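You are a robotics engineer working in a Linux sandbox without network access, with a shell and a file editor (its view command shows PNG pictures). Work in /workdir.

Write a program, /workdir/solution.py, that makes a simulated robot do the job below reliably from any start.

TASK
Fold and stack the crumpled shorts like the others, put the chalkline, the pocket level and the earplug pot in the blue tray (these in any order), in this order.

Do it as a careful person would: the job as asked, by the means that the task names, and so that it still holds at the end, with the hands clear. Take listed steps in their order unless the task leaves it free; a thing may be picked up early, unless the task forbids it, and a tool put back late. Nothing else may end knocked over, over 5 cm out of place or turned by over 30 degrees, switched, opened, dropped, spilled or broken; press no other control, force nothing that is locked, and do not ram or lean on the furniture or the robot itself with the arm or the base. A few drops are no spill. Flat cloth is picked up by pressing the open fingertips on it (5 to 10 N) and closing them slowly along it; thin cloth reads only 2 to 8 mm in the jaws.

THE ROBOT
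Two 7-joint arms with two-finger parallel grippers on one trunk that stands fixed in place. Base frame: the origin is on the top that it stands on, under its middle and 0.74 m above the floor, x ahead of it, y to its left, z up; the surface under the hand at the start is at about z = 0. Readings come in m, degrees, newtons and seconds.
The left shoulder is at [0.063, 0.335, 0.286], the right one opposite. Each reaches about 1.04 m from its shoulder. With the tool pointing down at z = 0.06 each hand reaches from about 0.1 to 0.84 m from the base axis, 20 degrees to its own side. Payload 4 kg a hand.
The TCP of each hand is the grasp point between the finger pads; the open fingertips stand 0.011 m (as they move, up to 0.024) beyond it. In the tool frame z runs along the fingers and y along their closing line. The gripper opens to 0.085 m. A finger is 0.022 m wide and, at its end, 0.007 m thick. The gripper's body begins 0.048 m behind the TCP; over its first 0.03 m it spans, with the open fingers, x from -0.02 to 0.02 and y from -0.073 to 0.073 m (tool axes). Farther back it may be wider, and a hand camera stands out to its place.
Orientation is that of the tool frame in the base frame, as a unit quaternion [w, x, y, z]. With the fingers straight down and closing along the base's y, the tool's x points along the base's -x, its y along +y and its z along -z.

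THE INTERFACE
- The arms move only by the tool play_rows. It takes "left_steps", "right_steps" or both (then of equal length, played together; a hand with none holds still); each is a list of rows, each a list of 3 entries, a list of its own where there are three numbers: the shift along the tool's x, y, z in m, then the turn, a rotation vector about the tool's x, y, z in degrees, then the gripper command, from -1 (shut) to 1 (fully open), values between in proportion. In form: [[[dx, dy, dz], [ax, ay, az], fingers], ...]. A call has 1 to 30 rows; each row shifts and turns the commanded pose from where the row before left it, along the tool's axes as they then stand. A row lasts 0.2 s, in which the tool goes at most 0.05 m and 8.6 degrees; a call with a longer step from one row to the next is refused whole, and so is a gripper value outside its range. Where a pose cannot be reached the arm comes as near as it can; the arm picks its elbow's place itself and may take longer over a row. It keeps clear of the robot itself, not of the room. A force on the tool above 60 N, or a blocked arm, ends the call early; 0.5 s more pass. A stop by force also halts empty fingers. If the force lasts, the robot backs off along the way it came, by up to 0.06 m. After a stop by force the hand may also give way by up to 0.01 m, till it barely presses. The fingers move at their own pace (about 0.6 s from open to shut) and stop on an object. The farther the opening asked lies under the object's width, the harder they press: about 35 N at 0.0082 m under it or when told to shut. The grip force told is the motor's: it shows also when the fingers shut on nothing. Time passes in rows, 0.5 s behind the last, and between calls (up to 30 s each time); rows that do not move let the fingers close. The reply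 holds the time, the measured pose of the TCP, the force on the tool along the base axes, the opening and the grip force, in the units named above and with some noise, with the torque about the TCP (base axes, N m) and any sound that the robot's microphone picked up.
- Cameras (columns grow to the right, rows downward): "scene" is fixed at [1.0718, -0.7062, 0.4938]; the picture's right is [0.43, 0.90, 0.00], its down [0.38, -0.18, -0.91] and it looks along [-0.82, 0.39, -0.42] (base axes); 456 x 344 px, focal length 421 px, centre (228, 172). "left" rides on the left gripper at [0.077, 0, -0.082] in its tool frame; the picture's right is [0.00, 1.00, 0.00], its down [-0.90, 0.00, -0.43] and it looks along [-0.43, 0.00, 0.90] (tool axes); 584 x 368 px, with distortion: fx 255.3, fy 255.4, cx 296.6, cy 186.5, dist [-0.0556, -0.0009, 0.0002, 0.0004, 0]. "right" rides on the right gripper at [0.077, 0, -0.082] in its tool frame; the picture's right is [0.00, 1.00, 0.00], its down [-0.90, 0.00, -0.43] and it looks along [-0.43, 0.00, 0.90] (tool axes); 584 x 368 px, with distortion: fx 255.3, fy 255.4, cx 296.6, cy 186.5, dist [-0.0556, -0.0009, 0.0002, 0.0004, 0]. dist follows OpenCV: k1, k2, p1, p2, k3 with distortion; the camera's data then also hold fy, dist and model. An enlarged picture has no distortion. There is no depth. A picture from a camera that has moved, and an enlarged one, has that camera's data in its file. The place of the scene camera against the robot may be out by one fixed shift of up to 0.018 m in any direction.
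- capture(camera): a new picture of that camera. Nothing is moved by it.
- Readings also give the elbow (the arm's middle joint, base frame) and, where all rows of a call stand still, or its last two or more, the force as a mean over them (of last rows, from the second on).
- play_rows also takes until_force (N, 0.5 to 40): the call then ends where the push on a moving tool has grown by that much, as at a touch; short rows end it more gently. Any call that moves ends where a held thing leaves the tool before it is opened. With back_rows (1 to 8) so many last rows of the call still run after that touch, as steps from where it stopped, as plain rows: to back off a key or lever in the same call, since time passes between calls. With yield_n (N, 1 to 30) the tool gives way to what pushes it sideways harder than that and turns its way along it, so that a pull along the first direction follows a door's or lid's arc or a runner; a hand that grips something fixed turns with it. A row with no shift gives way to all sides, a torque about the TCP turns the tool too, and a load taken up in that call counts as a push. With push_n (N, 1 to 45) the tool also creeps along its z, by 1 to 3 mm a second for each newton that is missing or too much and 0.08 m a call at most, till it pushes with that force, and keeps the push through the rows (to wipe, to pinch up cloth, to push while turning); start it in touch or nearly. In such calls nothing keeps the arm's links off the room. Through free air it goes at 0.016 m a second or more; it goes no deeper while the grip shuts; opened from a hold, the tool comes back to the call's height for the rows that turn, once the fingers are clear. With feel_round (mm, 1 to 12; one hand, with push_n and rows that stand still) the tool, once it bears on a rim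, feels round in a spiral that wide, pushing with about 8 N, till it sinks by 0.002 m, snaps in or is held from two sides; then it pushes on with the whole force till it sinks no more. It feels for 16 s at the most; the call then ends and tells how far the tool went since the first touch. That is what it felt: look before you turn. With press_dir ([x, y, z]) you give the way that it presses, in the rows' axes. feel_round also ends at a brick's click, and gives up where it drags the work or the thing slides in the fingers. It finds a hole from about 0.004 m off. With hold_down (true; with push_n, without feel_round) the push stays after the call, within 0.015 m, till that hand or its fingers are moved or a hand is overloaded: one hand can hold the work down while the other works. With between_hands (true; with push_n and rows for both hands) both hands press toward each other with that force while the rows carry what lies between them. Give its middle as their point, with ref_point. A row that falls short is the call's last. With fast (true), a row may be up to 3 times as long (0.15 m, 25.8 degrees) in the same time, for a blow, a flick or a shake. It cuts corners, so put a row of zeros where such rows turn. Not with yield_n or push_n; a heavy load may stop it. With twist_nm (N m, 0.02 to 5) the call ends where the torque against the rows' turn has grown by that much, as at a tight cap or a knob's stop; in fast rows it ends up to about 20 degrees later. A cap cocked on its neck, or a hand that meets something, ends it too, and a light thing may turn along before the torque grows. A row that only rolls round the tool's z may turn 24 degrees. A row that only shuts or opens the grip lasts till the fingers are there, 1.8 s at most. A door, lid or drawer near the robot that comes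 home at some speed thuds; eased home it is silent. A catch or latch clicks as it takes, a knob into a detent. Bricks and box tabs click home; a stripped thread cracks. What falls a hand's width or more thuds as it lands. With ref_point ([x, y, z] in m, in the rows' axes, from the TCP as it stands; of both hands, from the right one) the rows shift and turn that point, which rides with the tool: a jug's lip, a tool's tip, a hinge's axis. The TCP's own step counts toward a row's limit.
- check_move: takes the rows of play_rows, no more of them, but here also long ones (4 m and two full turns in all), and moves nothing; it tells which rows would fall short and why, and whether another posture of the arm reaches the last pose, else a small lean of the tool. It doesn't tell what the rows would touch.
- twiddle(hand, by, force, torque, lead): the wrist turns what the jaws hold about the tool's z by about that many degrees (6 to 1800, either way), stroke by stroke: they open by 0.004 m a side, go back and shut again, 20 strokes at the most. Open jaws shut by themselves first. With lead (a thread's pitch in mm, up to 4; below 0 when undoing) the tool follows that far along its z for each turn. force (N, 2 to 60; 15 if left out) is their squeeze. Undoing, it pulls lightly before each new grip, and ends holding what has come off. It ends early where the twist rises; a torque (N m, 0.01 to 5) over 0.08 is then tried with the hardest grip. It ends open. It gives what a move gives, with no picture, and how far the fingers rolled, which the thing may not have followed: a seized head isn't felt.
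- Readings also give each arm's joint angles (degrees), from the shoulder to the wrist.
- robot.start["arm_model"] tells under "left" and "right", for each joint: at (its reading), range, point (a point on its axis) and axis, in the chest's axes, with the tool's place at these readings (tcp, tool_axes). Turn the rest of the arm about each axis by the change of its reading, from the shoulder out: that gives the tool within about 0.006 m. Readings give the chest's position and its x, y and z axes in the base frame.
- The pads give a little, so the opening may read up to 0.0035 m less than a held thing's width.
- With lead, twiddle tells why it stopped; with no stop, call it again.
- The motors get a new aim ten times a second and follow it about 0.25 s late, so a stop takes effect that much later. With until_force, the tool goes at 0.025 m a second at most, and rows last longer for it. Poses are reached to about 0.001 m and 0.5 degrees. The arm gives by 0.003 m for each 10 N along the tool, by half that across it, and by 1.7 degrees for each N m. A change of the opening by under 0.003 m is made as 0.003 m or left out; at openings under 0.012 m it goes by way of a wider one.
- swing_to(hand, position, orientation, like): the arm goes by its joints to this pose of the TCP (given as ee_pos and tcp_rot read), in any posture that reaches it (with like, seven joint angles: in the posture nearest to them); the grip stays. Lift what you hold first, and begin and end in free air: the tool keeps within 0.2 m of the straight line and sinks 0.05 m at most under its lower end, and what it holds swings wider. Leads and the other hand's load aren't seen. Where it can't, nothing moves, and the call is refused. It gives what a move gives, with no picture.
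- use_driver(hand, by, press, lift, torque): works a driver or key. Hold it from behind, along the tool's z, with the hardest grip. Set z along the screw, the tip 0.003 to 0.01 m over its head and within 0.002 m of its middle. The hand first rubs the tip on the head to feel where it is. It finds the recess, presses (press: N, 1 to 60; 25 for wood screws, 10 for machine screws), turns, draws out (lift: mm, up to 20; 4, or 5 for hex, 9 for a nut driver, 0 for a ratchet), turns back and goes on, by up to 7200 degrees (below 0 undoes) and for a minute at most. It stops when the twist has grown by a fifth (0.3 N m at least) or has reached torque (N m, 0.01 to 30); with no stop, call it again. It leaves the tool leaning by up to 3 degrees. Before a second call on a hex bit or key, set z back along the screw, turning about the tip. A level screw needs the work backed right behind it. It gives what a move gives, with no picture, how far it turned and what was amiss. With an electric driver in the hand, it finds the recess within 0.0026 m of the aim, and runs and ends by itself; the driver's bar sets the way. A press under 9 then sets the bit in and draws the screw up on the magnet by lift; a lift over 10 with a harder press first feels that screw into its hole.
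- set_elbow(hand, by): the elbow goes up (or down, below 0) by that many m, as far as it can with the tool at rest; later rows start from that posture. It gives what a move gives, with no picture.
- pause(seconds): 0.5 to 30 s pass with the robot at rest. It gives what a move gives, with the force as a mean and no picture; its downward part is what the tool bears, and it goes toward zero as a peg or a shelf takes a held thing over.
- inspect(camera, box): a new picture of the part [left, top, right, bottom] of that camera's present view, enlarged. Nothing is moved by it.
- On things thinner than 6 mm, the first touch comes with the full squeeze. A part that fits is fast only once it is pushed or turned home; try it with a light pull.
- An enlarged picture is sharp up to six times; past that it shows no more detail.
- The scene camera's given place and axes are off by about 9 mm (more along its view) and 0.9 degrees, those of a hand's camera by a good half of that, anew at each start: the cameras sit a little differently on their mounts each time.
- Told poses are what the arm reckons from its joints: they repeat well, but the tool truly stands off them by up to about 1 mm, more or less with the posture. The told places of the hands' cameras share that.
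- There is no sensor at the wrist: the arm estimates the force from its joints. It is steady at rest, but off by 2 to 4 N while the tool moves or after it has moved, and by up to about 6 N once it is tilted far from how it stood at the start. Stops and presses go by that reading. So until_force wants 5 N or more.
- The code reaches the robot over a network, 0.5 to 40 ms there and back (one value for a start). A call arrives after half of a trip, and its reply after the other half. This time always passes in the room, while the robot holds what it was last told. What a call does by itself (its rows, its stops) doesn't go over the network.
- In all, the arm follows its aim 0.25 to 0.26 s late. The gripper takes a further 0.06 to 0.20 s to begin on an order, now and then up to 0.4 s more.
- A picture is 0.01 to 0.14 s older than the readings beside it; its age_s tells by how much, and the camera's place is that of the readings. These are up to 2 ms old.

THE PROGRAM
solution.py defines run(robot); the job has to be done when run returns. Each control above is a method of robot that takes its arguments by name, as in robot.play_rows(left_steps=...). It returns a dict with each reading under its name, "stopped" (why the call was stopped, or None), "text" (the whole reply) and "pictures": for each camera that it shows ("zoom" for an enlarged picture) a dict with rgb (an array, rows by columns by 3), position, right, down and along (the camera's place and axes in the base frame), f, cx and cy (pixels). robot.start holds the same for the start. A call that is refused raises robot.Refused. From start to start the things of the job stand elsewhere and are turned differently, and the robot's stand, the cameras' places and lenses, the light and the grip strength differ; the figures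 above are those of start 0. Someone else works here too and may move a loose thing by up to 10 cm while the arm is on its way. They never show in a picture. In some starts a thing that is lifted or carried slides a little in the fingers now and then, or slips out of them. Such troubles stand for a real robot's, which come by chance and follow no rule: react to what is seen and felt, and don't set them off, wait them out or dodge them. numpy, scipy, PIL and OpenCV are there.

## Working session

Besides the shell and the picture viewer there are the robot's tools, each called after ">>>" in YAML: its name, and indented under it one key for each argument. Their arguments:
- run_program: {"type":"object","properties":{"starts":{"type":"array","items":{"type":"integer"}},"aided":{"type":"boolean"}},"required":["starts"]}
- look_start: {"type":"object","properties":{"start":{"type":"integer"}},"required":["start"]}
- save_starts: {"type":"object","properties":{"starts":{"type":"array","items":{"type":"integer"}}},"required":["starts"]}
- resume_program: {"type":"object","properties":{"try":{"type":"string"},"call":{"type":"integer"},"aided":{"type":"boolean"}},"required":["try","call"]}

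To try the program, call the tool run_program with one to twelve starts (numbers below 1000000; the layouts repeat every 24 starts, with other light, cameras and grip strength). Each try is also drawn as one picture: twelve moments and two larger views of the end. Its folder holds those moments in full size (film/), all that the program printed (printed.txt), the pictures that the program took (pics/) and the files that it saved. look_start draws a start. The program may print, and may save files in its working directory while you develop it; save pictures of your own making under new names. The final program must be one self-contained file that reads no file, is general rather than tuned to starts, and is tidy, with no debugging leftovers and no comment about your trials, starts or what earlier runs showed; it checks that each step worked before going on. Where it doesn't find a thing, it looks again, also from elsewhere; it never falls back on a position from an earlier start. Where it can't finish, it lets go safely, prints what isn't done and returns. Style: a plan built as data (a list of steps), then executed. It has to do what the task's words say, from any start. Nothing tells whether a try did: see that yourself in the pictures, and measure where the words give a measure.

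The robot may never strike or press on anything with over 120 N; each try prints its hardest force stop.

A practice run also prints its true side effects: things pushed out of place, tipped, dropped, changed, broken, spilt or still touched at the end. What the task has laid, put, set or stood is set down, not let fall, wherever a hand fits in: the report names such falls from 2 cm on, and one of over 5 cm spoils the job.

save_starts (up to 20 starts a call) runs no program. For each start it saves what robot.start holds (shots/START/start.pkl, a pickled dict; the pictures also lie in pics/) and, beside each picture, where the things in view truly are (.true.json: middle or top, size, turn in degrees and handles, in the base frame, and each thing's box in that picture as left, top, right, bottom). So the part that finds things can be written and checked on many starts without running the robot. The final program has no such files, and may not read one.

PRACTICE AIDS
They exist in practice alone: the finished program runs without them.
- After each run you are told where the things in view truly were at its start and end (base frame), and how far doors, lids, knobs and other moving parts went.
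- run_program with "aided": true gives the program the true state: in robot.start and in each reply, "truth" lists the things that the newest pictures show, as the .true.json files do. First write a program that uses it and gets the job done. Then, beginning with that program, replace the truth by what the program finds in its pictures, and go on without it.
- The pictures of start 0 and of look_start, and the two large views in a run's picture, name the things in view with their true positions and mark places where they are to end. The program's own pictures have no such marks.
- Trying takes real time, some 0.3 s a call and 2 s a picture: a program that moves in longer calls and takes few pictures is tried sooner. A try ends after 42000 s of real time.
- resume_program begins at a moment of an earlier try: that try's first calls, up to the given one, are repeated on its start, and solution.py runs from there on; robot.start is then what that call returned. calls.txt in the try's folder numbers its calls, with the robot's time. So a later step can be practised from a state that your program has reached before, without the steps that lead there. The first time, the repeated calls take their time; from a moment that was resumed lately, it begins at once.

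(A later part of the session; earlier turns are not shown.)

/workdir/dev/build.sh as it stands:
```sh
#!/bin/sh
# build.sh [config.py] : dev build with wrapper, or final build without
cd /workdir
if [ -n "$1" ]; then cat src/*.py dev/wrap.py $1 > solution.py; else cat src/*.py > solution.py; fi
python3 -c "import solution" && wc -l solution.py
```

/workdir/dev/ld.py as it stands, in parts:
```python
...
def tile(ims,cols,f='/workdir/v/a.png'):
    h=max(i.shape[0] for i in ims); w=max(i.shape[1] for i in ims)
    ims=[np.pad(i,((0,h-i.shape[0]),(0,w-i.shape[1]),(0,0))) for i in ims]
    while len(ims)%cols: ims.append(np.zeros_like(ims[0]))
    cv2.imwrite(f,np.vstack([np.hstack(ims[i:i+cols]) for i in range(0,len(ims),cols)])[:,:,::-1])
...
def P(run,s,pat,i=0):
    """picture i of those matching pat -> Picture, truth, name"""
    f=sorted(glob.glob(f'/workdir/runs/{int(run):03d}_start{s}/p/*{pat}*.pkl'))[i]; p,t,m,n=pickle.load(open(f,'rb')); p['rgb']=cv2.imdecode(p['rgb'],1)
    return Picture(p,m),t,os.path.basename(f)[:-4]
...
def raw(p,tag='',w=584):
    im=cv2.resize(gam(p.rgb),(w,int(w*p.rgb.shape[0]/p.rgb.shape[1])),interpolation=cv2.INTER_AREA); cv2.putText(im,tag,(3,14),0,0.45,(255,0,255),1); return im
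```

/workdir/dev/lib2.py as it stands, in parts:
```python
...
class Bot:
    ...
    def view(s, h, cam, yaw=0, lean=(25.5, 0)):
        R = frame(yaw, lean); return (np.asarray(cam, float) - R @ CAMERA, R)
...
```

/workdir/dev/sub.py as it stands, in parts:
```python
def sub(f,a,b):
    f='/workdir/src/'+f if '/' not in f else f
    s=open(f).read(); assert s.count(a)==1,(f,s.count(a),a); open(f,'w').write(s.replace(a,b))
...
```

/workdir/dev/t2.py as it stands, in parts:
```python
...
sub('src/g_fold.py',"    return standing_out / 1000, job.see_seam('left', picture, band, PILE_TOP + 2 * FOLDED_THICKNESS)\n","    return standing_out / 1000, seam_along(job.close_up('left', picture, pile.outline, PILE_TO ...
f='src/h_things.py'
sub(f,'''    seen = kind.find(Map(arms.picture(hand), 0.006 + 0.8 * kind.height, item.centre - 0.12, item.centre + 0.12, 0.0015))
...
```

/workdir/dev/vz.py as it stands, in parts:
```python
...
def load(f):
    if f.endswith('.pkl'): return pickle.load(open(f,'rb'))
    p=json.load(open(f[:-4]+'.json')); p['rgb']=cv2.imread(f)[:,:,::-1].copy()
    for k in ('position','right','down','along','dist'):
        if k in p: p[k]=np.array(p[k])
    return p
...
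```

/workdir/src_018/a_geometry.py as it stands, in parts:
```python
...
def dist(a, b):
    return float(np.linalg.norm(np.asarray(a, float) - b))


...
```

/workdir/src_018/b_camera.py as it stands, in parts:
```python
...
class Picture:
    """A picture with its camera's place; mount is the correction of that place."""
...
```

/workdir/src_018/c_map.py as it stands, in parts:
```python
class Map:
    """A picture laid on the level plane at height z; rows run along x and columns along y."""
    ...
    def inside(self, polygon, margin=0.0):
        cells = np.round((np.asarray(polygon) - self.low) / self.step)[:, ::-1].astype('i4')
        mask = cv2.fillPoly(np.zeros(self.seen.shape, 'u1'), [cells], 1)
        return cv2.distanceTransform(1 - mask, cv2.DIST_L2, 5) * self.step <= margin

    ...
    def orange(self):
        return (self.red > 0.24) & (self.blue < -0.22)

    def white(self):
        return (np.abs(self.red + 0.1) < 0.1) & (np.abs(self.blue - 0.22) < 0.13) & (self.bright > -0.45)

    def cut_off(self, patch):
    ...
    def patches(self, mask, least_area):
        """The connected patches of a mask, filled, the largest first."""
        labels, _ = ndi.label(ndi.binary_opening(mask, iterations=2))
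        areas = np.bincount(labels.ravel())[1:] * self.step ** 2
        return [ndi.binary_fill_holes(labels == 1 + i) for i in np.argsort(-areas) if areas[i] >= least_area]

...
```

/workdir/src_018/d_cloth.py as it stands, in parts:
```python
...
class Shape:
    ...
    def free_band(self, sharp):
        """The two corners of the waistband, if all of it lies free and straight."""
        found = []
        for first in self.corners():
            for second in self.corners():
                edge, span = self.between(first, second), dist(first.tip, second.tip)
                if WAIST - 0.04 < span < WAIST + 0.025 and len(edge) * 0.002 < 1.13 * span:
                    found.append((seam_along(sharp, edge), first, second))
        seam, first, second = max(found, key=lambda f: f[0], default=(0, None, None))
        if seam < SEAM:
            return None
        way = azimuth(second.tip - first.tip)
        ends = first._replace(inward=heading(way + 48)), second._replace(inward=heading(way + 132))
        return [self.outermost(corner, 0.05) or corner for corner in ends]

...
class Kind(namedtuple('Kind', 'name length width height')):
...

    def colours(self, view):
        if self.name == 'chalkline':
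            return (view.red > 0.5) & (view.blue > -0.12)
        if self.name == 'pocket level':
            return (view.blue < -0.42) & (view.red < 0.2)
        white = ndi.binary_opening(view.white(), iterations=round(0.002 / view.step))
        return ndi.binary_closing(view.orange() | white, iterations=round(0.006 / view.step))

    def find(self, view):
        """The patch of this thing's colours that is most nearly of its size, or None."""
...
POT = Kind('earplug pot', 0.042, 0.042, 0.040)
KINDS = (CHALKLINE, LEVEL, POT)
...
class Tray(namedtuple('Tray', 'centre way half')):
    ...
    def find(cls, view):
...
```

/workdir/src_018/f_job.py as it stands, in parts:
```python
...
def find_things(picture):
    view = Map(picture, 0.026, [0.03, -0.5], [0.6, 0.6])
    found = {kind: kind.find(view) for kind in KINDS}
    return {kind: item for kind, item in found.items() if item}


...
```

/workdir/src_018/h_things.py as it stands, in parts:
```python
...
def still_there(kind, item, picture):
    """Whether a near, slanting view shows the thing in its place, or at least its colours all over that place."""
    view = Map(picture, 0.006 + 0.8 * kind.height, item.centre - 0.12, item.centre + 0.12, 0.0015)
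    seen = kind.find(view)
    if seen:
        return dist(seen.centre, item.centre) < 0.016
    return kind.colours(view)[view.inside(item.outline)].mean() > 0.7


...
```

View /workdir/v/a.png

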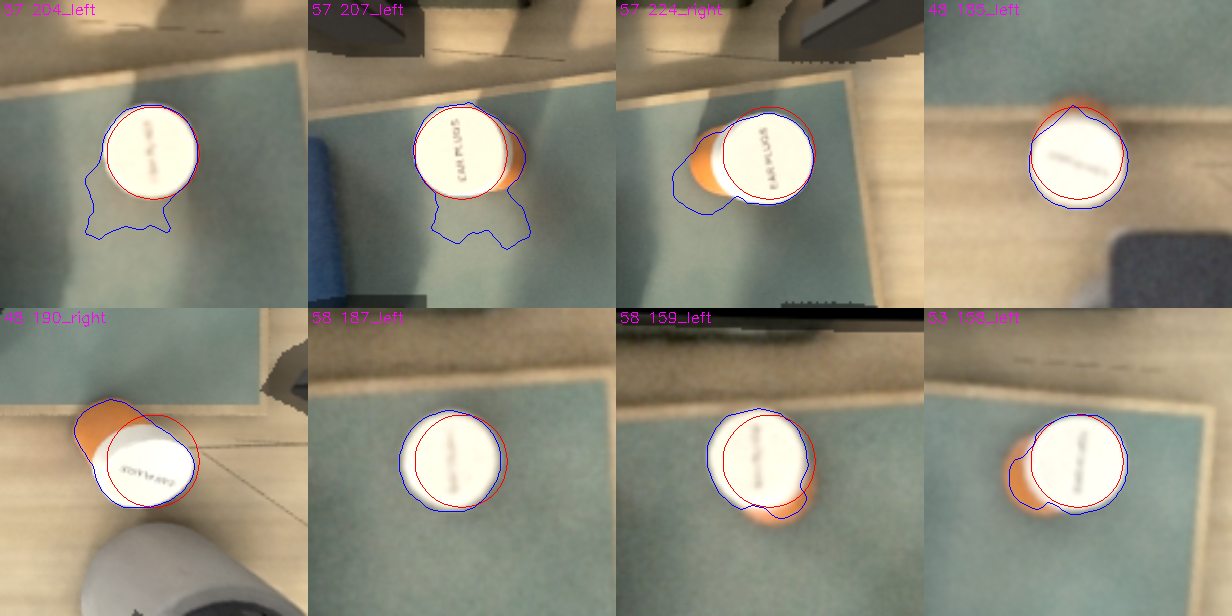

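```bash
cd /workdir && ls dev runs | tr '\n' ' '; cat dev/c1.py; cat dev/sub.py; ls runs/016_start*/p | head -80 | tr '\n' ' '
```

```text
dev: build.sh c0.py c1.py c2.py c_things.py e1.py e2.py e3.py e4.py e5.py e6.py end.py fin.py hs.py it.py ld.py lib0.py lib1.py lib2.py mock.py mock2.py mounts009.pkl off.py raw.py show.py sub.py t1.py t2.py vz.py wrap.py  runs: 002_start1 004_start1 005_start3 005_start6 006_start0 006_start1 006_start10 006_start11 006_start2 006_start3 006_start4 006_start5 006_start6 006_start7 006_start8 006_start9 007_start1 007_start10 007_start13 007_start14 007_start15 007_start16 007_start2 007_start3 007_start5 007_start6 007_start7 007_start8 008_start1 008_start10 008_start12 008_start14 008_start15 008_start17 008_start2 008_start3 008_start4 008_start5 008_start6 008_start7 009_start0 009_start11 009_start13 009_start14 009_start16 009_start19 009_start21 009_start22 009_start23 009_start9 010_start0 010_start14 010_start7 011_start0 011_start1 011_start12 011_start13 011_start16 011_start19 011_start2 011_start21 011_start3 011_start4 011_start5 011_start8 012_start21 012_start4 013_start0 013_start1 013_start12 013_start13 013_start16 013_start19 013_start2 013_start21 013_start3 013_start4 013_start5 013_start8 014_start0 014_start1 014_start12 014_start13 014_start16 014_start19 014_start2 014_start21 014_start3 014_start4 014_start5 014_start8 015_start0 015_start1 015_start10 015_start12 015_start19 015_start21 015_start22 015_start4 015_start5 015_start7 015_start8 015_start9 016_start24 016_start27 016_start28 016_start30 016_start35 016_start38 016_start40 016_start41 016_start42 016_start44 016_start45 016_start46 017_start1 017_start11 017_start13 017_start15 017_start16 017_start18 017_start2 017_start23 017_start3 017_start5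 017_start7 017_start9 018_start48 018_start49 018_start50 018_start51 018_start52 018_start53 018_start54 018_start55 018_start56 018_start57 018_start58 018_start59 def configure():
    globals()['FRESH_STARTS'] = 0; del HANGS[3:]
def sub(f,a,b):
    f='/workdir/src/'+f if '/' not in f else f
    s=open(f).read(); assert s.count(a)==1,(f,s.count(a),a); open(f,'w').write(s.replace(a,b))
def cut(f,a,b,new):
    """replace from marker a up to (not including) marker b"""
    f='/workdir/src/'+f if '/' not in f else f
    s=open(f).read(); i=s.index(a); j=s.index(b,i+1) if b else len(s); open(f,'w').write(s[:i]+new+s[j:])
runs/016_start24/p: 000_left_survey.pkl 001_left_survey.pkl 002_left_survey.pkl 003_left_survey.pkl 004_left_survey.pkl 005_right_survey.pkl 006_right_survey.pkl 007_right_survey.pkl 008_right_survey.pkl 009_right_survey.pkl 010_left_survey-see_pile.pkl 011_left_survey.pkl 012_right_free_waistband-see_shorts.pkl 013_right_free_waistband-see_waist.pkl 014_right_corner_to_hang_by-see_shorts.pkl 015_right_corner_to_hang_by-see_shorts.pkl 016_right_hang_out-see_corner.pkl 017_right_free_waistband-see_shorts.pkl 018_right_free_waistband-see_waist.pkl 019_left_spread-see_corner.pkl 020_right_spread-see_corner.pkl 021_scene_spread-carry.pkl 022_scene_spread-carry.pkl 023_right_join_hems-see_shorts.pkl 024_right_join_hems-see_corner.pkl 025_left_stack-see_pile.pkl 026_right_stack-see_shorts.pkl 027_scene_lay_on_pile-carry.pkl 028_scene_lay_on_pile-carry.pkl 029_left_check_stack.pkl 030_left_check_stack.pkl 031_left_see_tray.pkl 032_left_see_item.pkl 033_right_pick-pick.pkl 034_left_see_tray.pkl 035_left_see_tray.pkl 036_left_see_item.pkl 037_right_pick-pick.pkl 038_left_see_tray.pkl 039_left_see_tray.pkl 040_left_see_item.pkl 041_right_pick-pick.pkl 042_left_see_tray.pkl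  runs/016_start27/p: 000_left_survey.pkl 001_left_survey.pkl 002_left_survey.pkl 003_left_survey.pkl 004_left_survey.pkl 005_right_survey.pkl 006_right_survey.pkl 007_right_survey.pkl 008_right_survey.pkl 009_right_survey.pkl 010_left_survey-see_pile.pkl 011_left_survey.pkl 012_right_free_waistband-see_shorts.pkl 013_right_free_waistband-see_waist.pkl 014_right_corner_to_hang_by-see_shorts.pkl 015_right_corner_to_hang_by-see_shorts.pkl 016_right_hang_out-see_corner.pkl 017_right_free_waistband-see_shorts.pkl 018_right_free_waistband-see_waist.pkl 019_left_spread-see_corner.pkl 020_right_spread-see_corner.pkl 021_scene_spread-carry.pkl 022_scene_spread-carry.pkl 023_right_join_hems-see_shorts.pkl 024_right_join_hems-see_corner.pkl 025_left_stack-see_pile.pkl 026_right_stack-see_shorts.pkl 027_scene_lay_on_pile-carry.pkl 028_scene_lay_on_pile-carry.pkl 029_left_check_stack.pkl 030_left_check_stack.pkl 031_left_see_tray.pkl 032_left_see_item.pkl 033_left_pick-pick.pkl 
```

```bash
cd /workdir && cat > dev/potset.py <<'E'
"""collects the from-above pictures of the things stage of dev runs with their truth -> /tmp/potset.pkl"""
exec(open('dev/ld.py').read())
S=[]
for f in sorted(glob.glob('runs/01[3-7]_start*/p/*.pkl')):
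    b=os.path.basename(f)
    if not any(k in b for k in ('see_tray','see_item','011_left_survey')): continue
    p,t,m,n=pickle.load(open(f,'rb'))
    S.append((f,p,t,m))
print(len(S)); print(S[5][2])
pickle.dump(S,open('/tmp/potset.pkl','wb'))
E
python3 dev/potset.py | cut -c1-1500
```

```text
319
[{'name': 'green work shorts', 'centre': [0.508, -0.572, 0.033], 'corners': [[0.4, -0.493, 0.01], [0.456, -0.687, 0.001], [0.632, -0.564, 0.001], [0.542, -0.44, 0.007]], 'top_z': 0.123, 'own_corners': [[0.558, -0.588, 0.001], [0.57, -0.47, 0.001], [0.465, -0.442, 0.003], [0.417, -0.585, 0.003]], 'lies_open': 0.18, 'neck': [0.503, -0.493, 0.001]}, {'name': 'chalkline', 'centre': [0.228, 0.105, 0.023], 'size': [0.082, 0.05, 0.028], 'yaw': 8.0, 'tilt': 0, 'foot_top_z': [0.009, 0.037]}, {'name': 'blue tray', 'top': [0.268, 0.241, 0.013], 'size': [0.18, 0.14], 'yaw': 2.0}, {'name': 'pocket level', 'centre': [0.153, 0.019, 0.017], 'size': [0.09, 0.032, 0.02], 'yaw': 136.0, 'tilt': 10, 'foot_top_z': [0.0, 0.034]}, {'name': 'earplug pot', 'centre': [0.295, 0.016, 0.029], 'size': [0.042, 0.042, 0.04], 'yaw': 2.0, 'tilt': 0, 'foot_top_z': [0.009, 0.049]}, {'name': 'pocket job board', 'centre': [0.271, 0.156, 0.005], 'size': [0.22, 0.34, 0.009], 'yaw': 2.0, 'tilt': 0, 'foot_top_z': [0.0, 0.009]}, {'name': 'blue tray', 'centre': [0.268, 0.241, 0.029], 'size': [0.19, 0.15, 0.04], 'yaw': 2.0, 'tilt': 0, 'foot_top_z': [0.009, 0.049]}]
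```

```bash
cd /workdir && cp -r src src_018b 2>/dev/null; cat > dev/pottest.py <<'E'
exec(open('dev/ld.py').read())
from multiprocessing import Pool
S=pickle.load(open('/tmp/potset.pkl','rb'))
def L(f,m=np.zeros(6)):
    d=json.load(open(f[:-3]+'json')); d['rgb']=np.ascontiguousarray(cv2.imread(f)[:,:,::-1]); return Picture(d,m)
def one(i):
    f,p,t,m=S[i]; p=dict(p); p['rgb']=cv2.imdecode(p['rgb'],1); pic=Picture(p,m)
    found=find_things(pic); out={}
    for k in KINDS:
        tr=[x for x in t if x['name']==k.name]
        if not tr: out[k.name]=('extra',) if k in found else None; continue
        c=np.array(tr[0]['centre']); v=Map(pic,0.026,c[:2]-0.03,c[:2]+0.03)
        above=dist(pic.eye[:2],c[:2])<0.04
        out[k.name]=('ok',dist(found[k].centre,c[:2]),above,found[k].way is None,tr[0].get('tilt')) if k in found else ('miss',v.seen.mean())
    return f,out
with Pool(8) as P_: R=P_.map(one,range(len(S)))
for k in KINDS:
    e=np.array([o[k.name][1] for f,o in R if o[k.name] and o[k.name][0]=='ok']); a=np.array([o[k.name][1] for f,o in R if o[k.name] and o[k.name][0]=='ok' and o[k.name][2]])
    print(k.name,len(e),'err pct',np.percentile(e,[50,90,99,100])*1000,'above',len(a),np.percentile(a,[50,90,100])*1000)
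    for f,o in R:
        x=o[k.name]
        if x and (x[0]=='extra' or x[0]=='miss' and x[1]>0.95 or x[0]=='ok' and x[1]>(0.007 if x[2] else 0.016) or x[0]=='ok' and k is POT and not x[3] and x[4]<45): print('   ',f,x)
E
nproc; time python3 dev/pottest.py
```

```text
2
chalkline 307 err pct [ 2.368  4.629  6.727 10.29 ] above 35 [2.106 4.631 5.038]
    runs/015_start7/p/043_left_see_item.pkl ('miss', np.float64(0.9741935483870968))
    runs/016_start41/p/046_left_see_item.pkl ('miss', np.float64(0.96))
    runs/017_start18/p/040_left_see_item.pkl ('miss', np.float64(0.9633333333333334))
    runs/017_start7/p/072_left_see_item.pkl ('miss', np.float64(0.9741935483870968))
pocket level 305 err pct [ 2.458  5.489  8.907 12.815] above 40 [1.881 2.921 4.242]
    runs/015_start0/p/033_left_see_tray.pkl ('miss', np.float64(1.0))
    runs/015_start0/p/036_left_see_tray.pkl ('miss', np.float64(0.9977777777777778))
    runs/015_start0/p/037_left_see_tray.pkl ('miss', np.float64(0.9977777777777778))
    runs/015_start0/p/040_left_see_tray.pkl ('miss', np.float64(0.9988888888888889))
    runs/016_start30/p/031_left_see_tray.pkl ('miss', np.float64(1.0))
    runs/016_start46/p/040_right_see_item.pkl ('miss', np.float64(1.0))
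earplug pot 299 err pct [ 4.243  7.415  9.852 12.199] above 57 [2.299 5.02  9.187]
    runs/015_start0/p/045_left_see_item.pkl ('ok', 0.009129510990297785, True, True, 20)
    runs/015_start0/p/048_left_see_item.pkl ('ok', 0.00918700997354864, True, True, 20)
    runs/015_start0/p/051_left_see_item.pkl ('ok', 0.009167484202231804, True, True, 20)
    runs/016_start24/p/040_left_see_item.pkl ('ok', 0.008177405937257071, True, True, 20)
real	0m11.876s
user	0m20.183s
sys	0m2.882s
```

```bash
cd /workdir && cat > /tmp/p2.py <<'E'
exec(open('dev/ld.py').read())
def L(f,m=np.zeros(6)):
    d=json.load(open(f[:-3]+'json')); d['rgb']=np.ascontiguousarray(cv2.imread(f)[:,:,::-1]); return Picture(d,m)
p=L('runs/018_start57/pics/204_left.png'); c=np.array([0.315,-0.033])
v=Map(p,0.049,c-0.07,c+0.07,0.002); it=POT.find(v); m=v.inside(it.outline); r=np.linalg.norm(v.xy-c,axis=2)
print('lid',np.percentile(v.bright[r<0.012],[5,50,95]),'leak',np.percentile(v.bright[m&(r>0.032)],[5,50,95]))
S=pickle.load(open('/tmp/potset.pkl','rb')); B=[]
for f,p,t,m in S:
    tr=[x for x in t if x['name']==POT.name]
    if not tr or tr[0]['tilt']>40: continue
    p=dict(p); p['rgb']=cv2.imdecode(p['rgb'],1); pic=Picture(p,m); c=np.array(tr[0]['centre'])
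    v=Map(pic,c[2]+0.02,c[:2]-0.012,c[:2]+0.012)
    if v.seen.all(): B.append(np.percentile(v.bright,[20,80]))
B=np.array(B); print(np.percentile(B,[0,2,10,50,90,100],axis=0))
E
python3 /tmp/p2.py
```

```text
lid [0.198 0.337 0.347] leak [-0.309 -0.28  -0.268]
[[0.048 0.149]
 [0.093 0.159]
 [0.13  0.193]
 [0.191 0.262]
 [0.253 0.318]
 [0.353 0.44 ]]
```

```bash
cd /workdir && grep -n "white()\|colours(" src/*.py && python3 - <<'E'
exec(open('dev/sub.py').read())
sub('c_map.py' if 'def white' in open('/workdir/src/c_map.py').read() else 'b_camera.py',
"""    def white(self):
        return (np.abs(self.red + 0.1) < 0.1) & (np.abs(self.blue - 0.22) < 0.13) & (self.bright > -0.45)
""","""    def white(self, dimmest):
        return (np.abs(self.red + 0.1) < 0.1) & (np.abs(self.blue - 0.22) < 0.13) & (self.bright > dimmest)
""")
sub('d_cloth.py' if 'def colours' in open('/workdir/src/d_cloth.py').read() else 'c_map.py',
"""    def colours(self, view):
        if self.name == 'chalkline':
            return (view.red > 0.5) & (view.blue > -0.12)
        if self.name == 'pocket level':
            return (view.blue < -0.42) & (view.red < 0.2)
        white = ndi.binary_opening(view.white(), iterations=round(0.002 / view.step))
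        return ndi.binary_closing(view.orange() | white, iterations=round(0.006 / view.step))
""","""    def colours(self, view):
        \"\"\"Masks of where this thing's colours are. The pot has one for a lid in shade and one for a lit lid.\"\"\"
        if self.name == 'chalkline':
            return [(view.red > 0.5) & (view.blue > -0.12)]
        if self.name == 'pocket level':
            return [(view.blue < -0.42) & (view.red < 0.2)]
        lids = (ndi.binary_opening(view.white(dim), iterations=round(0.002 / view.step)) for dim in (-0.45, -0.1))
        return [ndi.binary_closing(view.orange() | lid, iterations=round(0.006 / view.step)) for lid in lids]
""")
sub('d_cloth.py',"""        found = []
        for patch in view.patches(self.colours(view) & view.seen, 0.4 * self.length * self.width):
""","""        found, least_area = [], 0.4 * self.length * self.width
        for patch in (patch for mask in self.colours(view) for patch in view.patches(mask & view.seen, least_area)):
""")
sub('h_things.py',"kind.colours(view)[view.inside","kind.colours(view)[0][view.inside")
E
python3 dev/pottest.py; python3 dev/it.py 18 57 48 | cut -c1-150
cat > /tmp/p3.py <<'E'
exec(open('dev/ld.py').read())
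ims=[]
for r,s,n in ((15,0,'033_'),(15,0,'040_'),(16,30,'031_'),(16,46,'040_'),(15,7,'043_'),(15,0,'045_')):
    p,t,nm=P(r,s,n); ims.append(raw(p,f'{r} {s} {nm}'))
tile(ims,2)
E
python3 /tmp/p3.py
```

```text
src/d_cloth.py:113:    def colours(self, view):
src/d_cloth.py:118:        white = ndi.binary_opening(view.white(), iterations=round(0.002 / view.step))
src/d_cloth.py:124:        for patch in view.patches(self.colours(view) & view.seen, 0.4 * self.length * self.width):
src/h_things.py:113:    return kind.colours(view)[view.inside(item.outline)].mean() > 0.7
chalkline 307 err pct [ 2.368  4.629  6.727 10.29 ] above 35 [2.106 4.631 5.038]
    runs/015_start7/p/043_left_see_item.pkl ('miss', np.float64(0.9741935483870968))
    runs/016_start41/p/046_left_see_item.pkl ('miss', np.float64(0.96))
    runs/017_start18/p/040_left_see_item.pkl ('miss', np.float64(0.9633333333333334))
    runs/017_start7/p/072_left_see_item.pkl ('miss', np.float64(0.9741935483870968))
pocket level 305 err pct [ 2.458  5.489  8.907 12.815] above 40 [1.881 2.921 4.242]
    runs/015_start0/p/033_left_see_tray.pkl ('miss', np.float64(1.0))
    runs/015_start0/p/036_left_see_tray.pkl ('miss', np.float64(0.9977777777777778))
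    runs/015_start0/p/037_left_see_tray.pkl ('miss', np.float64(0.9977777777777778))
    runs/015_start0/p/040_left_see_tray.pkl ('miss', np.float64(0.9988888888888889))
    runs/016_start30/p/031_left_see_tray.pkl ('miss', np.float64(1.0))
    runs/016_start46/p/040_right_see_item.pkl ('miss', np.float64(1.0))
earplug pot 299 err pct [ 4.107  6.578  9.459 10.433] above 57 [2.222 5.192 8.288]
    runs/015_start0/p/045_left_see_item.pkl ('ok', 0.008147030908598817, True, True, 20)
    runs/015_start0/p/048_left_see_item.pkl ('ok', 0.00818268341644324, True, True, 20)
    runs/015_start0/p/051_left_see_item.pkl ('ok', 0.008287781551813091, True, True, 20)
    runs/016_start24/p/040_left_see_item.pkl ('ok', 0.008177405937257071, True, True, 20)
57 {'left': array([-8.2,  1. ,  9.4,  0.6,  2.2,  3.8]), 'right': array([-6.7, -1.1,  2.2,  4. , -5.3,  3.2])}
   147_left.png 0.42 chalkl [-1.6  1.3] | pocket [0.6 3.1] | earplu [ 0.2 -4.3]
   149_left.png 0.50 chalkl [-1.4  1.4] | pocket [-0.   2.3] | earplu [ 3. -3.]
   151_left.png 0.42 chalkl [-0.2  0.2] | pocket [-0.  0.] | earplu [ 5.6 -2.8]
   155_left.png 0.18 NEAR chalkl tool-truth lateral -2.1 seen-truth lateral -1.6 along -0.8
   172_left.png 0.42 pocket [-0.3  3.2] | earplu [ 2.9 -2.8]
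   174_left.png 0.42 pocket [-0.4  2.5] | earplu [ 1.1 -5.1]
   178_right.png 0.42 pocket [-0.5 -0.3] | earplu [2.1 4.7]
   181_right.png 0.19 NEAR pocket tool-truth lateral 1.0 seen-truth lateral 0.7 along -0.3
   200_left.png 0.42 earplu [ 1.1 -5.1]
   202_left.png 0.42 earplu [ 1.5 -5.5]
   204_left.png 0.42 earplu [0.8 2. ]
   207_left.png 0.18 NEAR earplu tool-truth lateral 9.9 none
   217_left.png 0.42 earplu [-0.3 -3.3]
   219_left.png 0.42 earplu [-0.9  1.5]
   224_right.png 0.17 NEAR earplu tool-truth lateral -10.9 seen-truth lateral -2.3 along 0.7
48 {'left': array([ -1.6, -10.5,   6. ,   2.2,   1.6,  -1.8]), 'right': array([ -9.2, -11.8,  -1.7,   1.7,  -5.1,   1.7])}
   127_left.png 0.42 chalkl [2.  0.2]
   129_left.png 0.42 chalkl [3. 1.] | pocket [2.2 0.1] | earplu [-1.8  4.2]
   134_right.png 0.17 NEAR chalkl tool-truth lateral 2.0 seen-truth lateral -0.6 along 2.0
   157_left.png 0.42 pocket [ 1.7 -0.6] | earplu [-1.1  0.1]
   162_right.png 0.17 NEAR pocket tool-truth lateral -0.2 seen-truth lateral -2.1 along -1.2
   185_left.png 0.42 earplu [-5. -0.]
   190_right.png 0.16 NEAR earplu tool-truth lateral -5.3 seen-truth lateral -4.9 along 5.5
```

View /workdir/v/a.png

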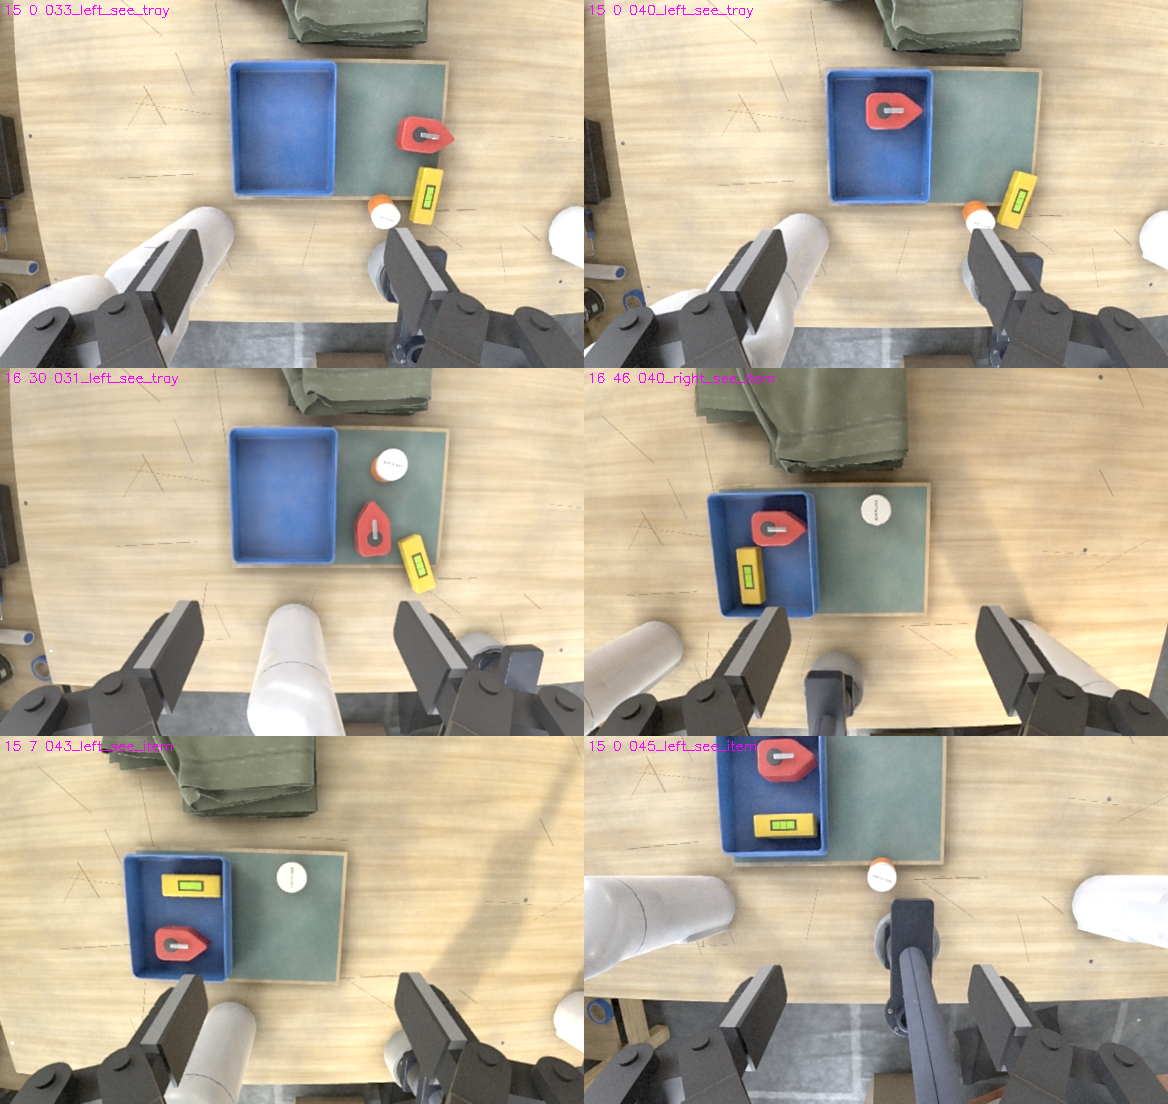

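```bash
cd /workdir && rm -rf src_018b && dev/build.sh && awk 'length>120' solution.py | wc -l && python3 -c "import solution" && cat src/*.py | diff - solution.py && cp -r src src_019
```

```text
1349 solution.py
0
```

>>> run_program:
  starts: [60,61,62,63,64,65,66,67,68,69,70,71]

```text
start 60: the program ran to its end; ended at 1165 s after 529 calls; force stops 0; side effects: none; picture: runs/019_start60/film.png
truly, at the start (base frame, m): green work shorts middle [0.519, -0.532, 0.033], its own corners (two of the hem, then the upper outer ends) [[0.569, -0.547, 0.001], [0.577, -0.429, 0.001], [0.471, -0.403, 0.003], [0.428, -0.548, 0.003]], the middle of its top edge [0.511, -0.453, 0.001], 18% lying open; chalkline middle [0.163, 0.228, 0.023], turned -96.0 degrees; pocket level middle [0.237, 0.145, 0.019], turned 103.0 degrees; earplug pot middle [0.317, 0.207, 0.029], turned 1.0 degrees; folded green shorts middle [0.531, 0.21, 0.024], turned 91.0 degrees; folded green shorts middle [0.55, 0.225, 0.008], turned 89.0 degrees; pocket job board middle [0.247, 0.291, 0.005], turned 1.0 degrees; blue tray middle [0.245, 0.376, 0.029], turned 1.0 degrees
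truly, at the end (base frame, m): green work shorts middle [0.522, -0.367, 0.015], its own corners (two of the hem, then the upper outer ends) [[0.527, -0.412, 0.001], [0.486, -0.004, 0.015], [0.456, -0.319, 0.003], [0.613, -0.56, 0.001]], the middle of its top edge [0.58, -0.411, 0.001], 45% lying open; chalkline middle [0.163, 0.228, 0.023], turned -96.0 degrees; blue tray top [0.245, 0.376, 0.013], turned 1.0 degrees; pocket level middle [0.237, 0.145, 0.019], turned 103.0 degrees; earplug pot middle [0.317, 0.207, 0.029], turned 1.0 degrees; blue tray middle [0.245, 0.376, 0.029], turned 1.0 degrees; pocket job board middle [0.247, 0.291, 0.005], turned 1.0 degrees
Stopped: the waistband does not come free. Not done: free the waistband of the crumpled shorts; spread the shorts; lay waist corner on waist corner; lay hem on hem; fold the shorts across, onto the pile; see that they lie like the others; put the chalkline in the blue tray; put the pocket level in the blue tray; put the earplug pot in the blue tray; see that all three lie in the tray; take the hands clear.

start 61: the program ran to its end; ended at 429 s after 194 calls; force stops 0; side effects: none; picture: runs/019_start61/film.png
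truly, at the start (base frame, m): green work shorts middle [0.559, -0.54, 0.033], its own corners (two of the hem, then the upper outer ends) [[0.612, -0.546, 0.001], [0.599, -0.428, 0.001], [0.49, -0.422, 0.003], [0.473, -0.572, 0.003]], the middle of its top edge [0.538, -0.464, 0.001], 18% lying open; chalkline middle [0.305, 0.106, 0.023], turned 63.0 degrees; blue tray top [0.28, 0.345, 0.013], turned 0.0 degrees; pocket level middle [0.162, 0.129, 0.018], turned -153.0 degrees; earplug pot middle [0.331, 0.233, 0.029], turned 4.0 degrees; folded green shorts middle [0.544, 0.294, 0.024], turned 91.0 degrees; folded green shorts middle [0.563, 0.308, 0.008], turned 89.0 degrees; pocket job board middle [0.28, 0.26, 0.005], turned 0.0 degrees; blue tray middle [0.28, 0.345, 0.029], turned 0.0 degrees
truly, at the end (base frame, m): green work shorts middle [0.563, 0.265, 0.042], its own corners (two of the hem, then the upper outer ends) [[0.486, 0.428, 0.039], [0.503, 0.409, 0.033], [0.419, 0.308, 0.048], [0.421, 0.294, 0.037]], the middle of its top edge [0.427, 0.139, 0.053], 29% lying open; chalkline middle [0.238, 0.324, 0.027], turned 90.0 degrees; blue tray top [0.28, 0.345, 0.013], turned 0.0 degrees; pocket level middle [0.33, 0.326, 0.023], turned -90.0 degrees; earplug pot middle [0.288, 0.373, 0.033], turned 94.0 degrees; blue tray middle [0.28, 0.345, 0.029], turned 0.0 degrees; folded green shorts middle [0.544, 0.294, 0.024], turned 91.0 degrees; folded green shorts middle [0.563, 0.308, 0.008], turned 89.0 degrees; pocket job board middle [0.28, 0.26, 0.005], turned 0.0 degrees

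start 62: the program ran to its end; ended at 486 s after 203 calls; force stops 0; side effects: none; picture: runs/019_start62/film.png
truly, at the start (base frame, m): green work shorts middle [0.558, -0.558, 0.033], its own corners (two of the hem, then the upper outer ends) [[0.603, -0.586, 0.001], [0.643, -0.475, 0.001], [0.548, -0.421, 0.003], [0.466, -0.549, 0.003]], the middle of its top edge [0.572, -0.48, 0.001], 18% lying open; chalkline middle [0.165, 0.125, 0.023], turned -58.0 degrees; blue tray top [0.27, 0.369, 0.013], turned 2.0 degrees; pocket level middle [0.308, 0.116, 0.019], turned -100.0 degrees; earplug pot middle [0.12, 0.201, 0.02], turned 96.0 degrees; pocket job board middle [0.272, 0.284, 0.005], turned 2.0 degrees; folded green shorts middle [0.544, 0.294, 0.024], turned 91.0 degrees
truly, at the end (base frame, m): green work shorts middle [0.559, 0.264, 0.042], its own corners (two of the hem, then the upper outer ends) [[0.484, 0.427, 0.044], [0.506, 0.414, 0.033], [0.417, 0.303, 0.056], [0.416, 0.305, 0.038]], the middle of its top edge [0.418, 0.14, 0.043], 30% lying open; chalkline middle [0.306, 0.344, 0.027], turned -85.0 degrees; blue tray top [0.27, 0.369, 0.013], turned 2.0 degrees; pocket level middle [0.222, 0.35, 0.023], turned -89.0 degrees; earplug pot middle [0.277, 0.405, 0.033], turned 123.0 degrees; blue tray middle [0.27, 0.369, 0.029], turned 2.0 degrees; folded green shorts middle [0.544, 0.294, 0.024], turned 91.0 degrees; folded green shorts middle [0.563, 0.308, 0.008], turned 89.0 degrees; pocket job board middle [0.273, 0.284, 0.005], turned 2.0 degrees

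start 63: the program ran to its end; ended at 390 s after 176 calls; force stops 0; side effects: none; picture: runs/019_start63/film.png
truly, at the start (base frame, m): green work shorts middle [0.489, -0.587, 0.033], its own corners (two of the hem, then the upper outer ends) [[0.542, -0.591, 0.001], [0.527, -0.474, 0.001], [0.419, -0.469, 0.003], [0.403, -0.62, 0.003]], the middle of its top edge [0.466, -0.51, 0.001], 18% lying open; chalkline middle [0.215, 0.211, 0.023], turned 10.0 degrees; blue tray top [0.249, 0.348, 0.013], turned 4.0 degrees; pocket level middle [0.262, 0.099, 0.019], turned -115.0 degrees; earplug pot middle [0.329, 0.183, 0.029], turned 4.0 degrees; pocket job board middle [0.255, 0.264, 0.005], turned 4.0 degrees; folded green shorts middle [0.544, 0.293, 0.024], turned 91.0 degrees; blue tray middle [0.249, 0.348, 0.029], turned 4.0 degrees; folded green shorts middle [0.563, 0.308, 0.008], turned 89.0 degrees
truly, at the end (base frame, m): green work shorts middle [0.567, 0.264, 0.042], its own corners (two of the hem, then the upper outer ends) [[0.485, 0.423, 0.046], [0.498, 0.407, 0.033], [0.422, 0.305, 0.052], [0.412, 0.303, 0.042]], the middle of its top edge [0.432, 0.139, 0.049], 30% lying open; chalkline middle [0.209, 0.329, 0.027], turned 94.0 degrees; blue tray top [0.249, 0.348, 0.013], turned 4.0 degrees; pocket level middle [0.281, 0.383, 0.023], turned -176.0 degrees; earplug pot middle [0.286, 0.313, 0.033], turned 9.0 degrees; blue tray middle [0.249, 0.348, 0.029], turned 4.0 degrees; folded green shorts middle [0.544, 0.293, 0.024], turned 91.0 degrees; folded green shorts middle [0.563, 0.308, 0.008], turned 89.0 degrees; pocket job board middle [0.255, 0.264, 0.005], turned 4.0 degrees

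start 64: the program ran to its end; ended at 398 s after 176 calls; force stops 0; side effects: none; picture: runs/019_start64/film.png
truly, at the start (base frame, m): green work shorts middle [0.495, -0.502, 0.033], its own corners (two of the hem, then the upper outer ends) [[0.546, -0.513, 0.001], [0.548, -0.395, 0.001], [0.441, -0.375, 0.003], [0.405, -0.522, 0.003]], the middle of its top edge [0.483, -0.423, 0.001], 18% lying open; chalkline middle [0.225, 0.225, 0.023], turned 10.0 degrees; blue tray top [0.26, 0.362, 0.013], turned 4.0 degrees; pocket level middle [0.211, 0.135, 0.019], turned -116.0 degrees; earplug pot middle [0.315, 0.071, 0.02], turned -177.0 degrees; folded green shorts middle [0.544, 0.293, 0.024], turned 91.0 degrees; folded green shorts middle [0.563, 0.308, 0.008], turned 89.0 degrees; pocket job board middle [0.266, 0.278, 0.005], turned 4.0 degrees; blue tray middle [0.26, 0.362, 0.029], turned 4.0 degrees
truly, at the end (base frame, m): green work shorts middle [0.557, 0.267, 0.042], its own corners (two of the hem, then the upper outer ends) [[0.486, 0.439, 0.035], [0.493, 0.413, 0.033], [0.415, 0.31, 0.058], [0.41, 0.321, 0.046]], the middle of its top edge [0.414, 0.149, 0.04], 30% lying open; chalkline middle [0.225, 0.336, 0.027], turned 4.0 degrees; blue tray top [0.26, 0.362, 0.013], turned 4.0 degrees; pocket level middle [0.282, 0.396, 0.023], turned 5.0 degrees; earplug pot middle [0.306, 0.336, 0.033], turned -143.0 degrees; blue tray middle [0.26, 0.362, 0.029], turned 4.0 degrees; folded green shorts middle [0.544, 0.293, 0.024], turned 91.0 degrees; folded green shorts middle [0.563, 0.308, 0.008], turned 89.0 degrees; pocket job board middle [0.266, 0.278, 0.005], turned 4.0 degrees

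start 65: the program ran to its end; ended at 395 s after 174 calls; force stops 0; side effects: none; picture: runs/019_start65/film.png
truly, at the start (base frame, m): green work shorts middle [0.553, -0.565, 0.033], its own corners (two of the hem, then the upper outer ends) [[0.605, -0.572, 0.001], [0.596, -0.454, 0.001], [0.487, -0.445, 0.003], [0.466, -0.595, 0.003]], the middle of its top edge [0.533, -0.488, 0.001], 18% lying open; chalkline middle [0.246, 0.201, 0.023], turned 4.0 degrees; blue tray top [0.272, 0.324, 0.013], turned -2.0 degrees; pocket level middle [0.261, 0.087, 0.019], turned 172.0 degrees; earplug pot middle [0.334, 0.152, 0.029], turned -2.0 degrees; folded green shorts middle [0.544, 0.294, 0.024], turned 91.0 degrees; folded green shorts middle [0.563, 0.308, 0.008], turned 89.0 degrees; pocket job board middle [0.269, 0.239, 0.005], turned -2.0 degrees; blue tray middle [0.272, 0.324, 0.029], turned -2.0 degrees
truly, at the end (base frame, m): green work shorts middle [0.558, 0.268, 0.042], its own corners (two of the hem, then the upper outer ends) [[0.49, 0.432, 0.034], [0.513, 0.408, 0.033], [0.411, 0.304, 0.067], [0.405, 0.309, 0.046]], the middle of its top edge [0.411, 0.145, 0.052], 31% lying open; chalkline middle [0.233, 0.326, 0.027], turned 88.0 degrees; blue tray top [0.272, 0.325, 0.013], turned -2.0 degrees; pocket level middle [0.308, 0.357, 0.023], turned 178.0 degrees; earplug pot middle [0.312, 0.294, 0.033], turned -4.0 degrees; blue tray middle [0.272, 0.325, 0.029], turned -2.0 degrees; folded green shorts middle [0.544, 0.294, 0.024], turned 91.0 degrees; folded green shorts middle [0.563, 0.308, 0.008], turned 89.0 degrees

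start 66: the program ran to its end; ended at 407 s after 174 calls; force stops 0; side effects: none; picture: runs/019_start66/film.png
truly, at the start (base frame, m): green work shorts middle [0.516, -0.754, 0.033], its own corners (two of the hem, then the upper outer ends) [[0.563, -0.777, 0.001], [0.593, -0.663, 0.001], [0.493, -0.618, 0.003], [0.424, -0.753, 0.003]], the middle of its top edge [0.523, -0.674, 0.001], 18% lying open; chalkline middle [0.212, -0.005, 0.023], turned 2.0 degrees; blue tray top [0.265, 0.127, 0.013], turned -4.0 degrees; pocket level middle [0.192, -0.108, 0.019], turned 70.0 degrees; earplug pot middle [0.321, -0.047, 0.029], turned -4.0 degrees; folded green shorts middle [0.544, 0.094, 0.024], turned 91.0 degrees; folded green shorts middle [0.563, 0.108, 0.008], turned 89.0 degrees; pocket job board middle [0.259, 0.042, 0.005], turned -4.0 degrees; blue tray middle [0.265, 0.127, 0.029], turned -4.0 degrees
truly, at the end (base frame, m): green work shorts middle [0.569, 0.059, 0.043], its own corners (two of the hem, then the upper outer ends) [[0.5, 0.211, 0.034], [0.53, 0.148, 0.033], [0.423, 0.112, 0.056], [0.424, 0.124, 0.052]], the middle of its top edge [0.419, -0.049, 0.046], 29% lying open; chalkline middle [0.226, 0.146, 0.027], turned 86.0 degrees; blue tray top [0.265, 0.127, 0.013], turned -4.0 degrees; pocket level middle [0.301, 0.09, 0.023], turned -4.0 degrees; earplug pot middle [0.307, 0.154, 0.033], turned -8.0 degrees

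start 67: the program ran to its end; ended at 419 s after 176 calls; force stops 0; side effects: none; picture: runs/019_start67/film.png
truly, at the start (base frame, m): green work shorts middle [0.508, -0.572, 0.033], its own corners (two of the hem, then the upper outer ends) [[0.558, -0.588, 0.001], [0.57, -0.471, 0.001], [0.465, -0.442, 0.003], [0.417, -0.586, 0.003]], the middle of its top edge [0.503, -0.493, 0.001], 18% lying open; chalkline middle [0.228, 0.105, 0.023], turned 8.0 degrees; blue tray top [0.268, 0.241, 0.013], turned 2.0 degrees; pocket level middle [0.153, 0.019, 0.017], turned 136.0 degrees; earplug pot middle [0.295, 0.016, 0.029], turned 2.0 degrees; folded green shorts middle [0.544, 0.193, 0.024], turned 91.0 degrees; folded green shorts middle [0.563, 0.208, 0.008], turned 89.0 degrees
truly, at the end (base frame, m): green work shorts middle [0.561, 0.163, 0.043], its own corners (two of the hem, then the upper outer ends) [[0.475, 0.316, 0.041], [0.497, 0.311, 0.033], [0.422, 0.189, 0.061], [0.418, 0.201, 0.043]], the middle of its top edge [0.427, 0.046, 0.039], 30% lying open; chalkline middle [0.309, 0.225, 0.027], turned 93.0 degrees; blue tray top [0.268, 0.241, 0.013], turned 2.0 degrees; pocket level middle [0.231, 0.272, 0.023], turned -179.0 degrees; earplug pot middle [0.229, 0.206, 0.033], turned 4.0 degrees; blue tray middle [0.268, 0.241, 0.029], turned 2.0 degrees

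start 68: the program ran to its end; ended at 389 s after 174 calls; force stops 0; side effects: none; picture: runs/019_start68/film.png
truly, at the start (base frame, m): green work shorts middle [0.521, -0.568, 0.033], its own corners (two of the hem, then the upper outer ends) [[0.573, -0.571, 0.001], [0.554, -0.454, 0.001], [0.445, -0.454, 0.003], [0.436, -0.605, 0.003]], the middle of its top edge [0.494, -0.493, 0.001], 18% lying open; chalkline middle [0.229, 0.21, 0.023], turned 9.0 degrees; blue tray top [0.266, 0.347, 0.013], turned 3.0 degrees; pocket level middle [0.214, 0.09, 0.019], turned -22.0 degrees; earplug pot middle [0.321, 0.109, 0.029], turned -145.0 degrees; folded green shorts middle [0.544, 0.294, 0.024], turned 91.0 degrees; folded green shorts middle [0.563, 0.308, 0.008], turned 89.0 degrees; pocket job board middle [0.271, 0.262, 0.005], turned 3.0 degrees; blue tray middle [0.266, 0.347, 0.029], turned 3.0 degrees
truly, at the end (base frame, m): green work shorts middle [0.559, 0.268, 0.044], its own corners (two of the hem, then the upper outer ends) [[0.484, 0.446, 0.037], [0.502, 0.409, 0.035], [0.417, 0.311, 0.052], [0.417, 0.307, 0.041]], the middle of its top edge [0.426, 0.142, 0.043], 30% lying open; chalkline middle [0.224, 0.33, 0.027], turned 94.0 degrees; blue tray top [0.266, 0.347, 0.013], turned 3.0 degrees; pocket level middle [0.291, 0.38, 0.023], turned 3.0 degrees; earplug pot middle [0.295, 0.308, 0.033], turned -143.0 degrees; blue tray middle [0.266, 0.347, 0.029], turned 3.0 degrees; folded green shorts middle [0.544, 0.294, 0.024], turned 91.0 degrees; folded green shorts middle [0.563, 0.308, 0.008], turned 89.0 degrees; pocket job board middle [0.271, 0.262, 0.005], turned 3.0 degrees

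start 69: the program ran to its end; ended at 422 s after 176 calls; force stops 0; side effects: none; picture: runs/019_start69/film.png
truly, at the start (base frame, m): green work shorts middle [0.397, -0.747, 0.033], its own corners (two of the hem, then the upper outer ends) [[0.449, -0.749, 0.001], [0.429, -0.632, 0.001], [0.32, -0.632, 0.003], [0.312, -0.784, 0.003]], the middle of its top edge [0.37, -0.671, 0.001], 18% lying open; chalkline middle [0.136, 0.01, 0.023], turned 6.0 degrees; pocket level middle [0.211, -0.118, 0.018], turned -74.0 degrees; earplug pot middle [0.216, -0.015, 0.029], turned 172.0 degrees; folded green shorts middle [0.444, 0.093, 0.024], turned 91.0 degrees; folded green shorts middle [0.463, 0.108, 0.008], turned 89.0 degrees
truly, at the end (base frame, m): green work shorts middle [0.464, 0.064, 0.042], its own corners (two of the hem, then the upper outer ends) [[0.384, 0.231, 0.034], [0.399, 0.215, 0.033], [0.32, 0.104, 0.054], [0.318, 0.104, 0.042]], the middle of its top edge [0.331, -0.061, 0.042], 30% lying open; chalkline middle [0.139, 0.164, 0.027], turned 91.0 degrees; blue tray top [0.18, 0.145, 0.013], turned 0.0 degrees; pocket level middle [0.216, 0.113, 0.023], turned 0.0 degrees; earplug pot middle [0.22, 0.174, 0.033], turned 171.0 degrees

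start 70: the program ran to its end; ended at 429 s after 176 calls; force stops 0; side effects: none; picture: runs/019_start70/film.png
truly, at the start (base frame, m): green work shorts middle [0.504, -0.808, 0.033], its own corners (two of the hem, then the upper outer ends) [[0.556, -0.818, 0.001], [0.555, -0.7, 0.001], [0.447, -0.683, 0.003], [0.415, -0.831, 0.003]], the middle of its top edge [0.49, -0.729, 0.001], 18% lying open; chalkline middle [0.105, -0.056, 0.021], turned -158.0 degrees; blue tray top [0.23, 0.095, 0.013], turned 0.0 degrees; pocket level middle [0.136, -0.133, 0.019], turned -174.0 degrees; earplug pot middle [0.298, -0.075, 0.029], turned 0.0 degrees; folded green shorts middle [0.494, 0.043, 0.024], turned 91.0 degrees; folded green shorts middle [0.513, 0.058, 0.008], turned 89.0 degrees; pocket job board middle [0.23, 0.01, 0.005], turned 0.0 degrees; blue tray middle [0.23, 0.095, 0.029], turned 0.0 degrees
truly, at the end (base frame, m): green work shorts middle [0.51, 0.008, 0.043], its own corners (two of the hem, then the upper outer ends) [[0.42, 0.158, 0.044], [0.444, 0.135, 0.033], [0.368, 0.062, 0.055], [0.364, 0.063, 0.046]], the middle of its top edge [0.37, -0.106, 0.041], 30% lying open; chalkline middle [0.19, 0.077, 0.027], turned -89.0 degrees; blue tray top [0.23, 0.095, 0.013], turned 0.0 degrees; pocket level middle [0.281, 0.105, 0.023], turned -90.0 degrees; earplug pot middle [0.232, 0.123, 0.033], turned -1.0 degrees

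start 71: the program ran to its end; ended at 400 s after 178 calls; force stops 0; side effects: none; picture: runs/019_start71/film.png
truly, at the start (base frame, m): green work shorts middle [0.549, -0.577, 0.033], its own corners (two of the hem, then the upper outer ends) [[0.601, -0.579, 0.001], [0.581, -0.462, 0.001], [0.472, -0.464, 0.003], [0.465, -0.615, 0.003]], the middle of its top edge [0.522, -0.502, 0.001], 18% lying open; chalkline middle [0.259, 0.177, 0.023], turned 89.0 degrees; blue tray top [0.265, 0.337, 0.013], turned 2.0 degrees; pocket level middle [0.295, 0.085, 0.019], turned 156.0 degrees; earplug pot middle [0.34, 0.17, 0.029], turned 2.0 degrees; folded green shorts middle [0.544, 0.294, 0.024], turned 91.0 degrees; folded green shorts middle [0.563, 0.308, 0.008], turned 89.0 degrees; pocket job board middle [0.269, 0.252, 0.005], turned 2.0 degrees; blue tray middle [0.265, 0.337, 0.029], turned 2.0 degrees
truly, at the end (base frame, m): green work shorts middle [0.563, 0.267, 0.042], its own corners (two of the hem, then the upper outer ends) [[0.49, 0.431, 0.039], [0.508, 0.426, 0.033], [0.423, 0.307, 0.059], [0.411, 0.303, 0.048]], the middle of its top edge [0.427, 0.137, 0.048], 30% lying open; chalkline middle [0.225, 0.32, 0.027], turned 92.0 degrees; blue tray top [0.265, 0.337, 0.013], turned 2.0 degrees; pocket level middle [0.305, 0.306, 0.023], turned -178.0 degrees; earplug pot middle [0.295, 0.365, 0.033], turned 5.0 degrees; blue tray middle [0.265, 0.337, 0.029], turned 2.0 degrees; folded green shorts middle [0.544, 0.294, 0.024], turned 91.0 degrees; folded green shorts middle [0.563, 0.308, 0.008], turned 89.0 degrees; pocket job board middle [0.269, 0.252, 0.005], turned 2.0 degrees
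```

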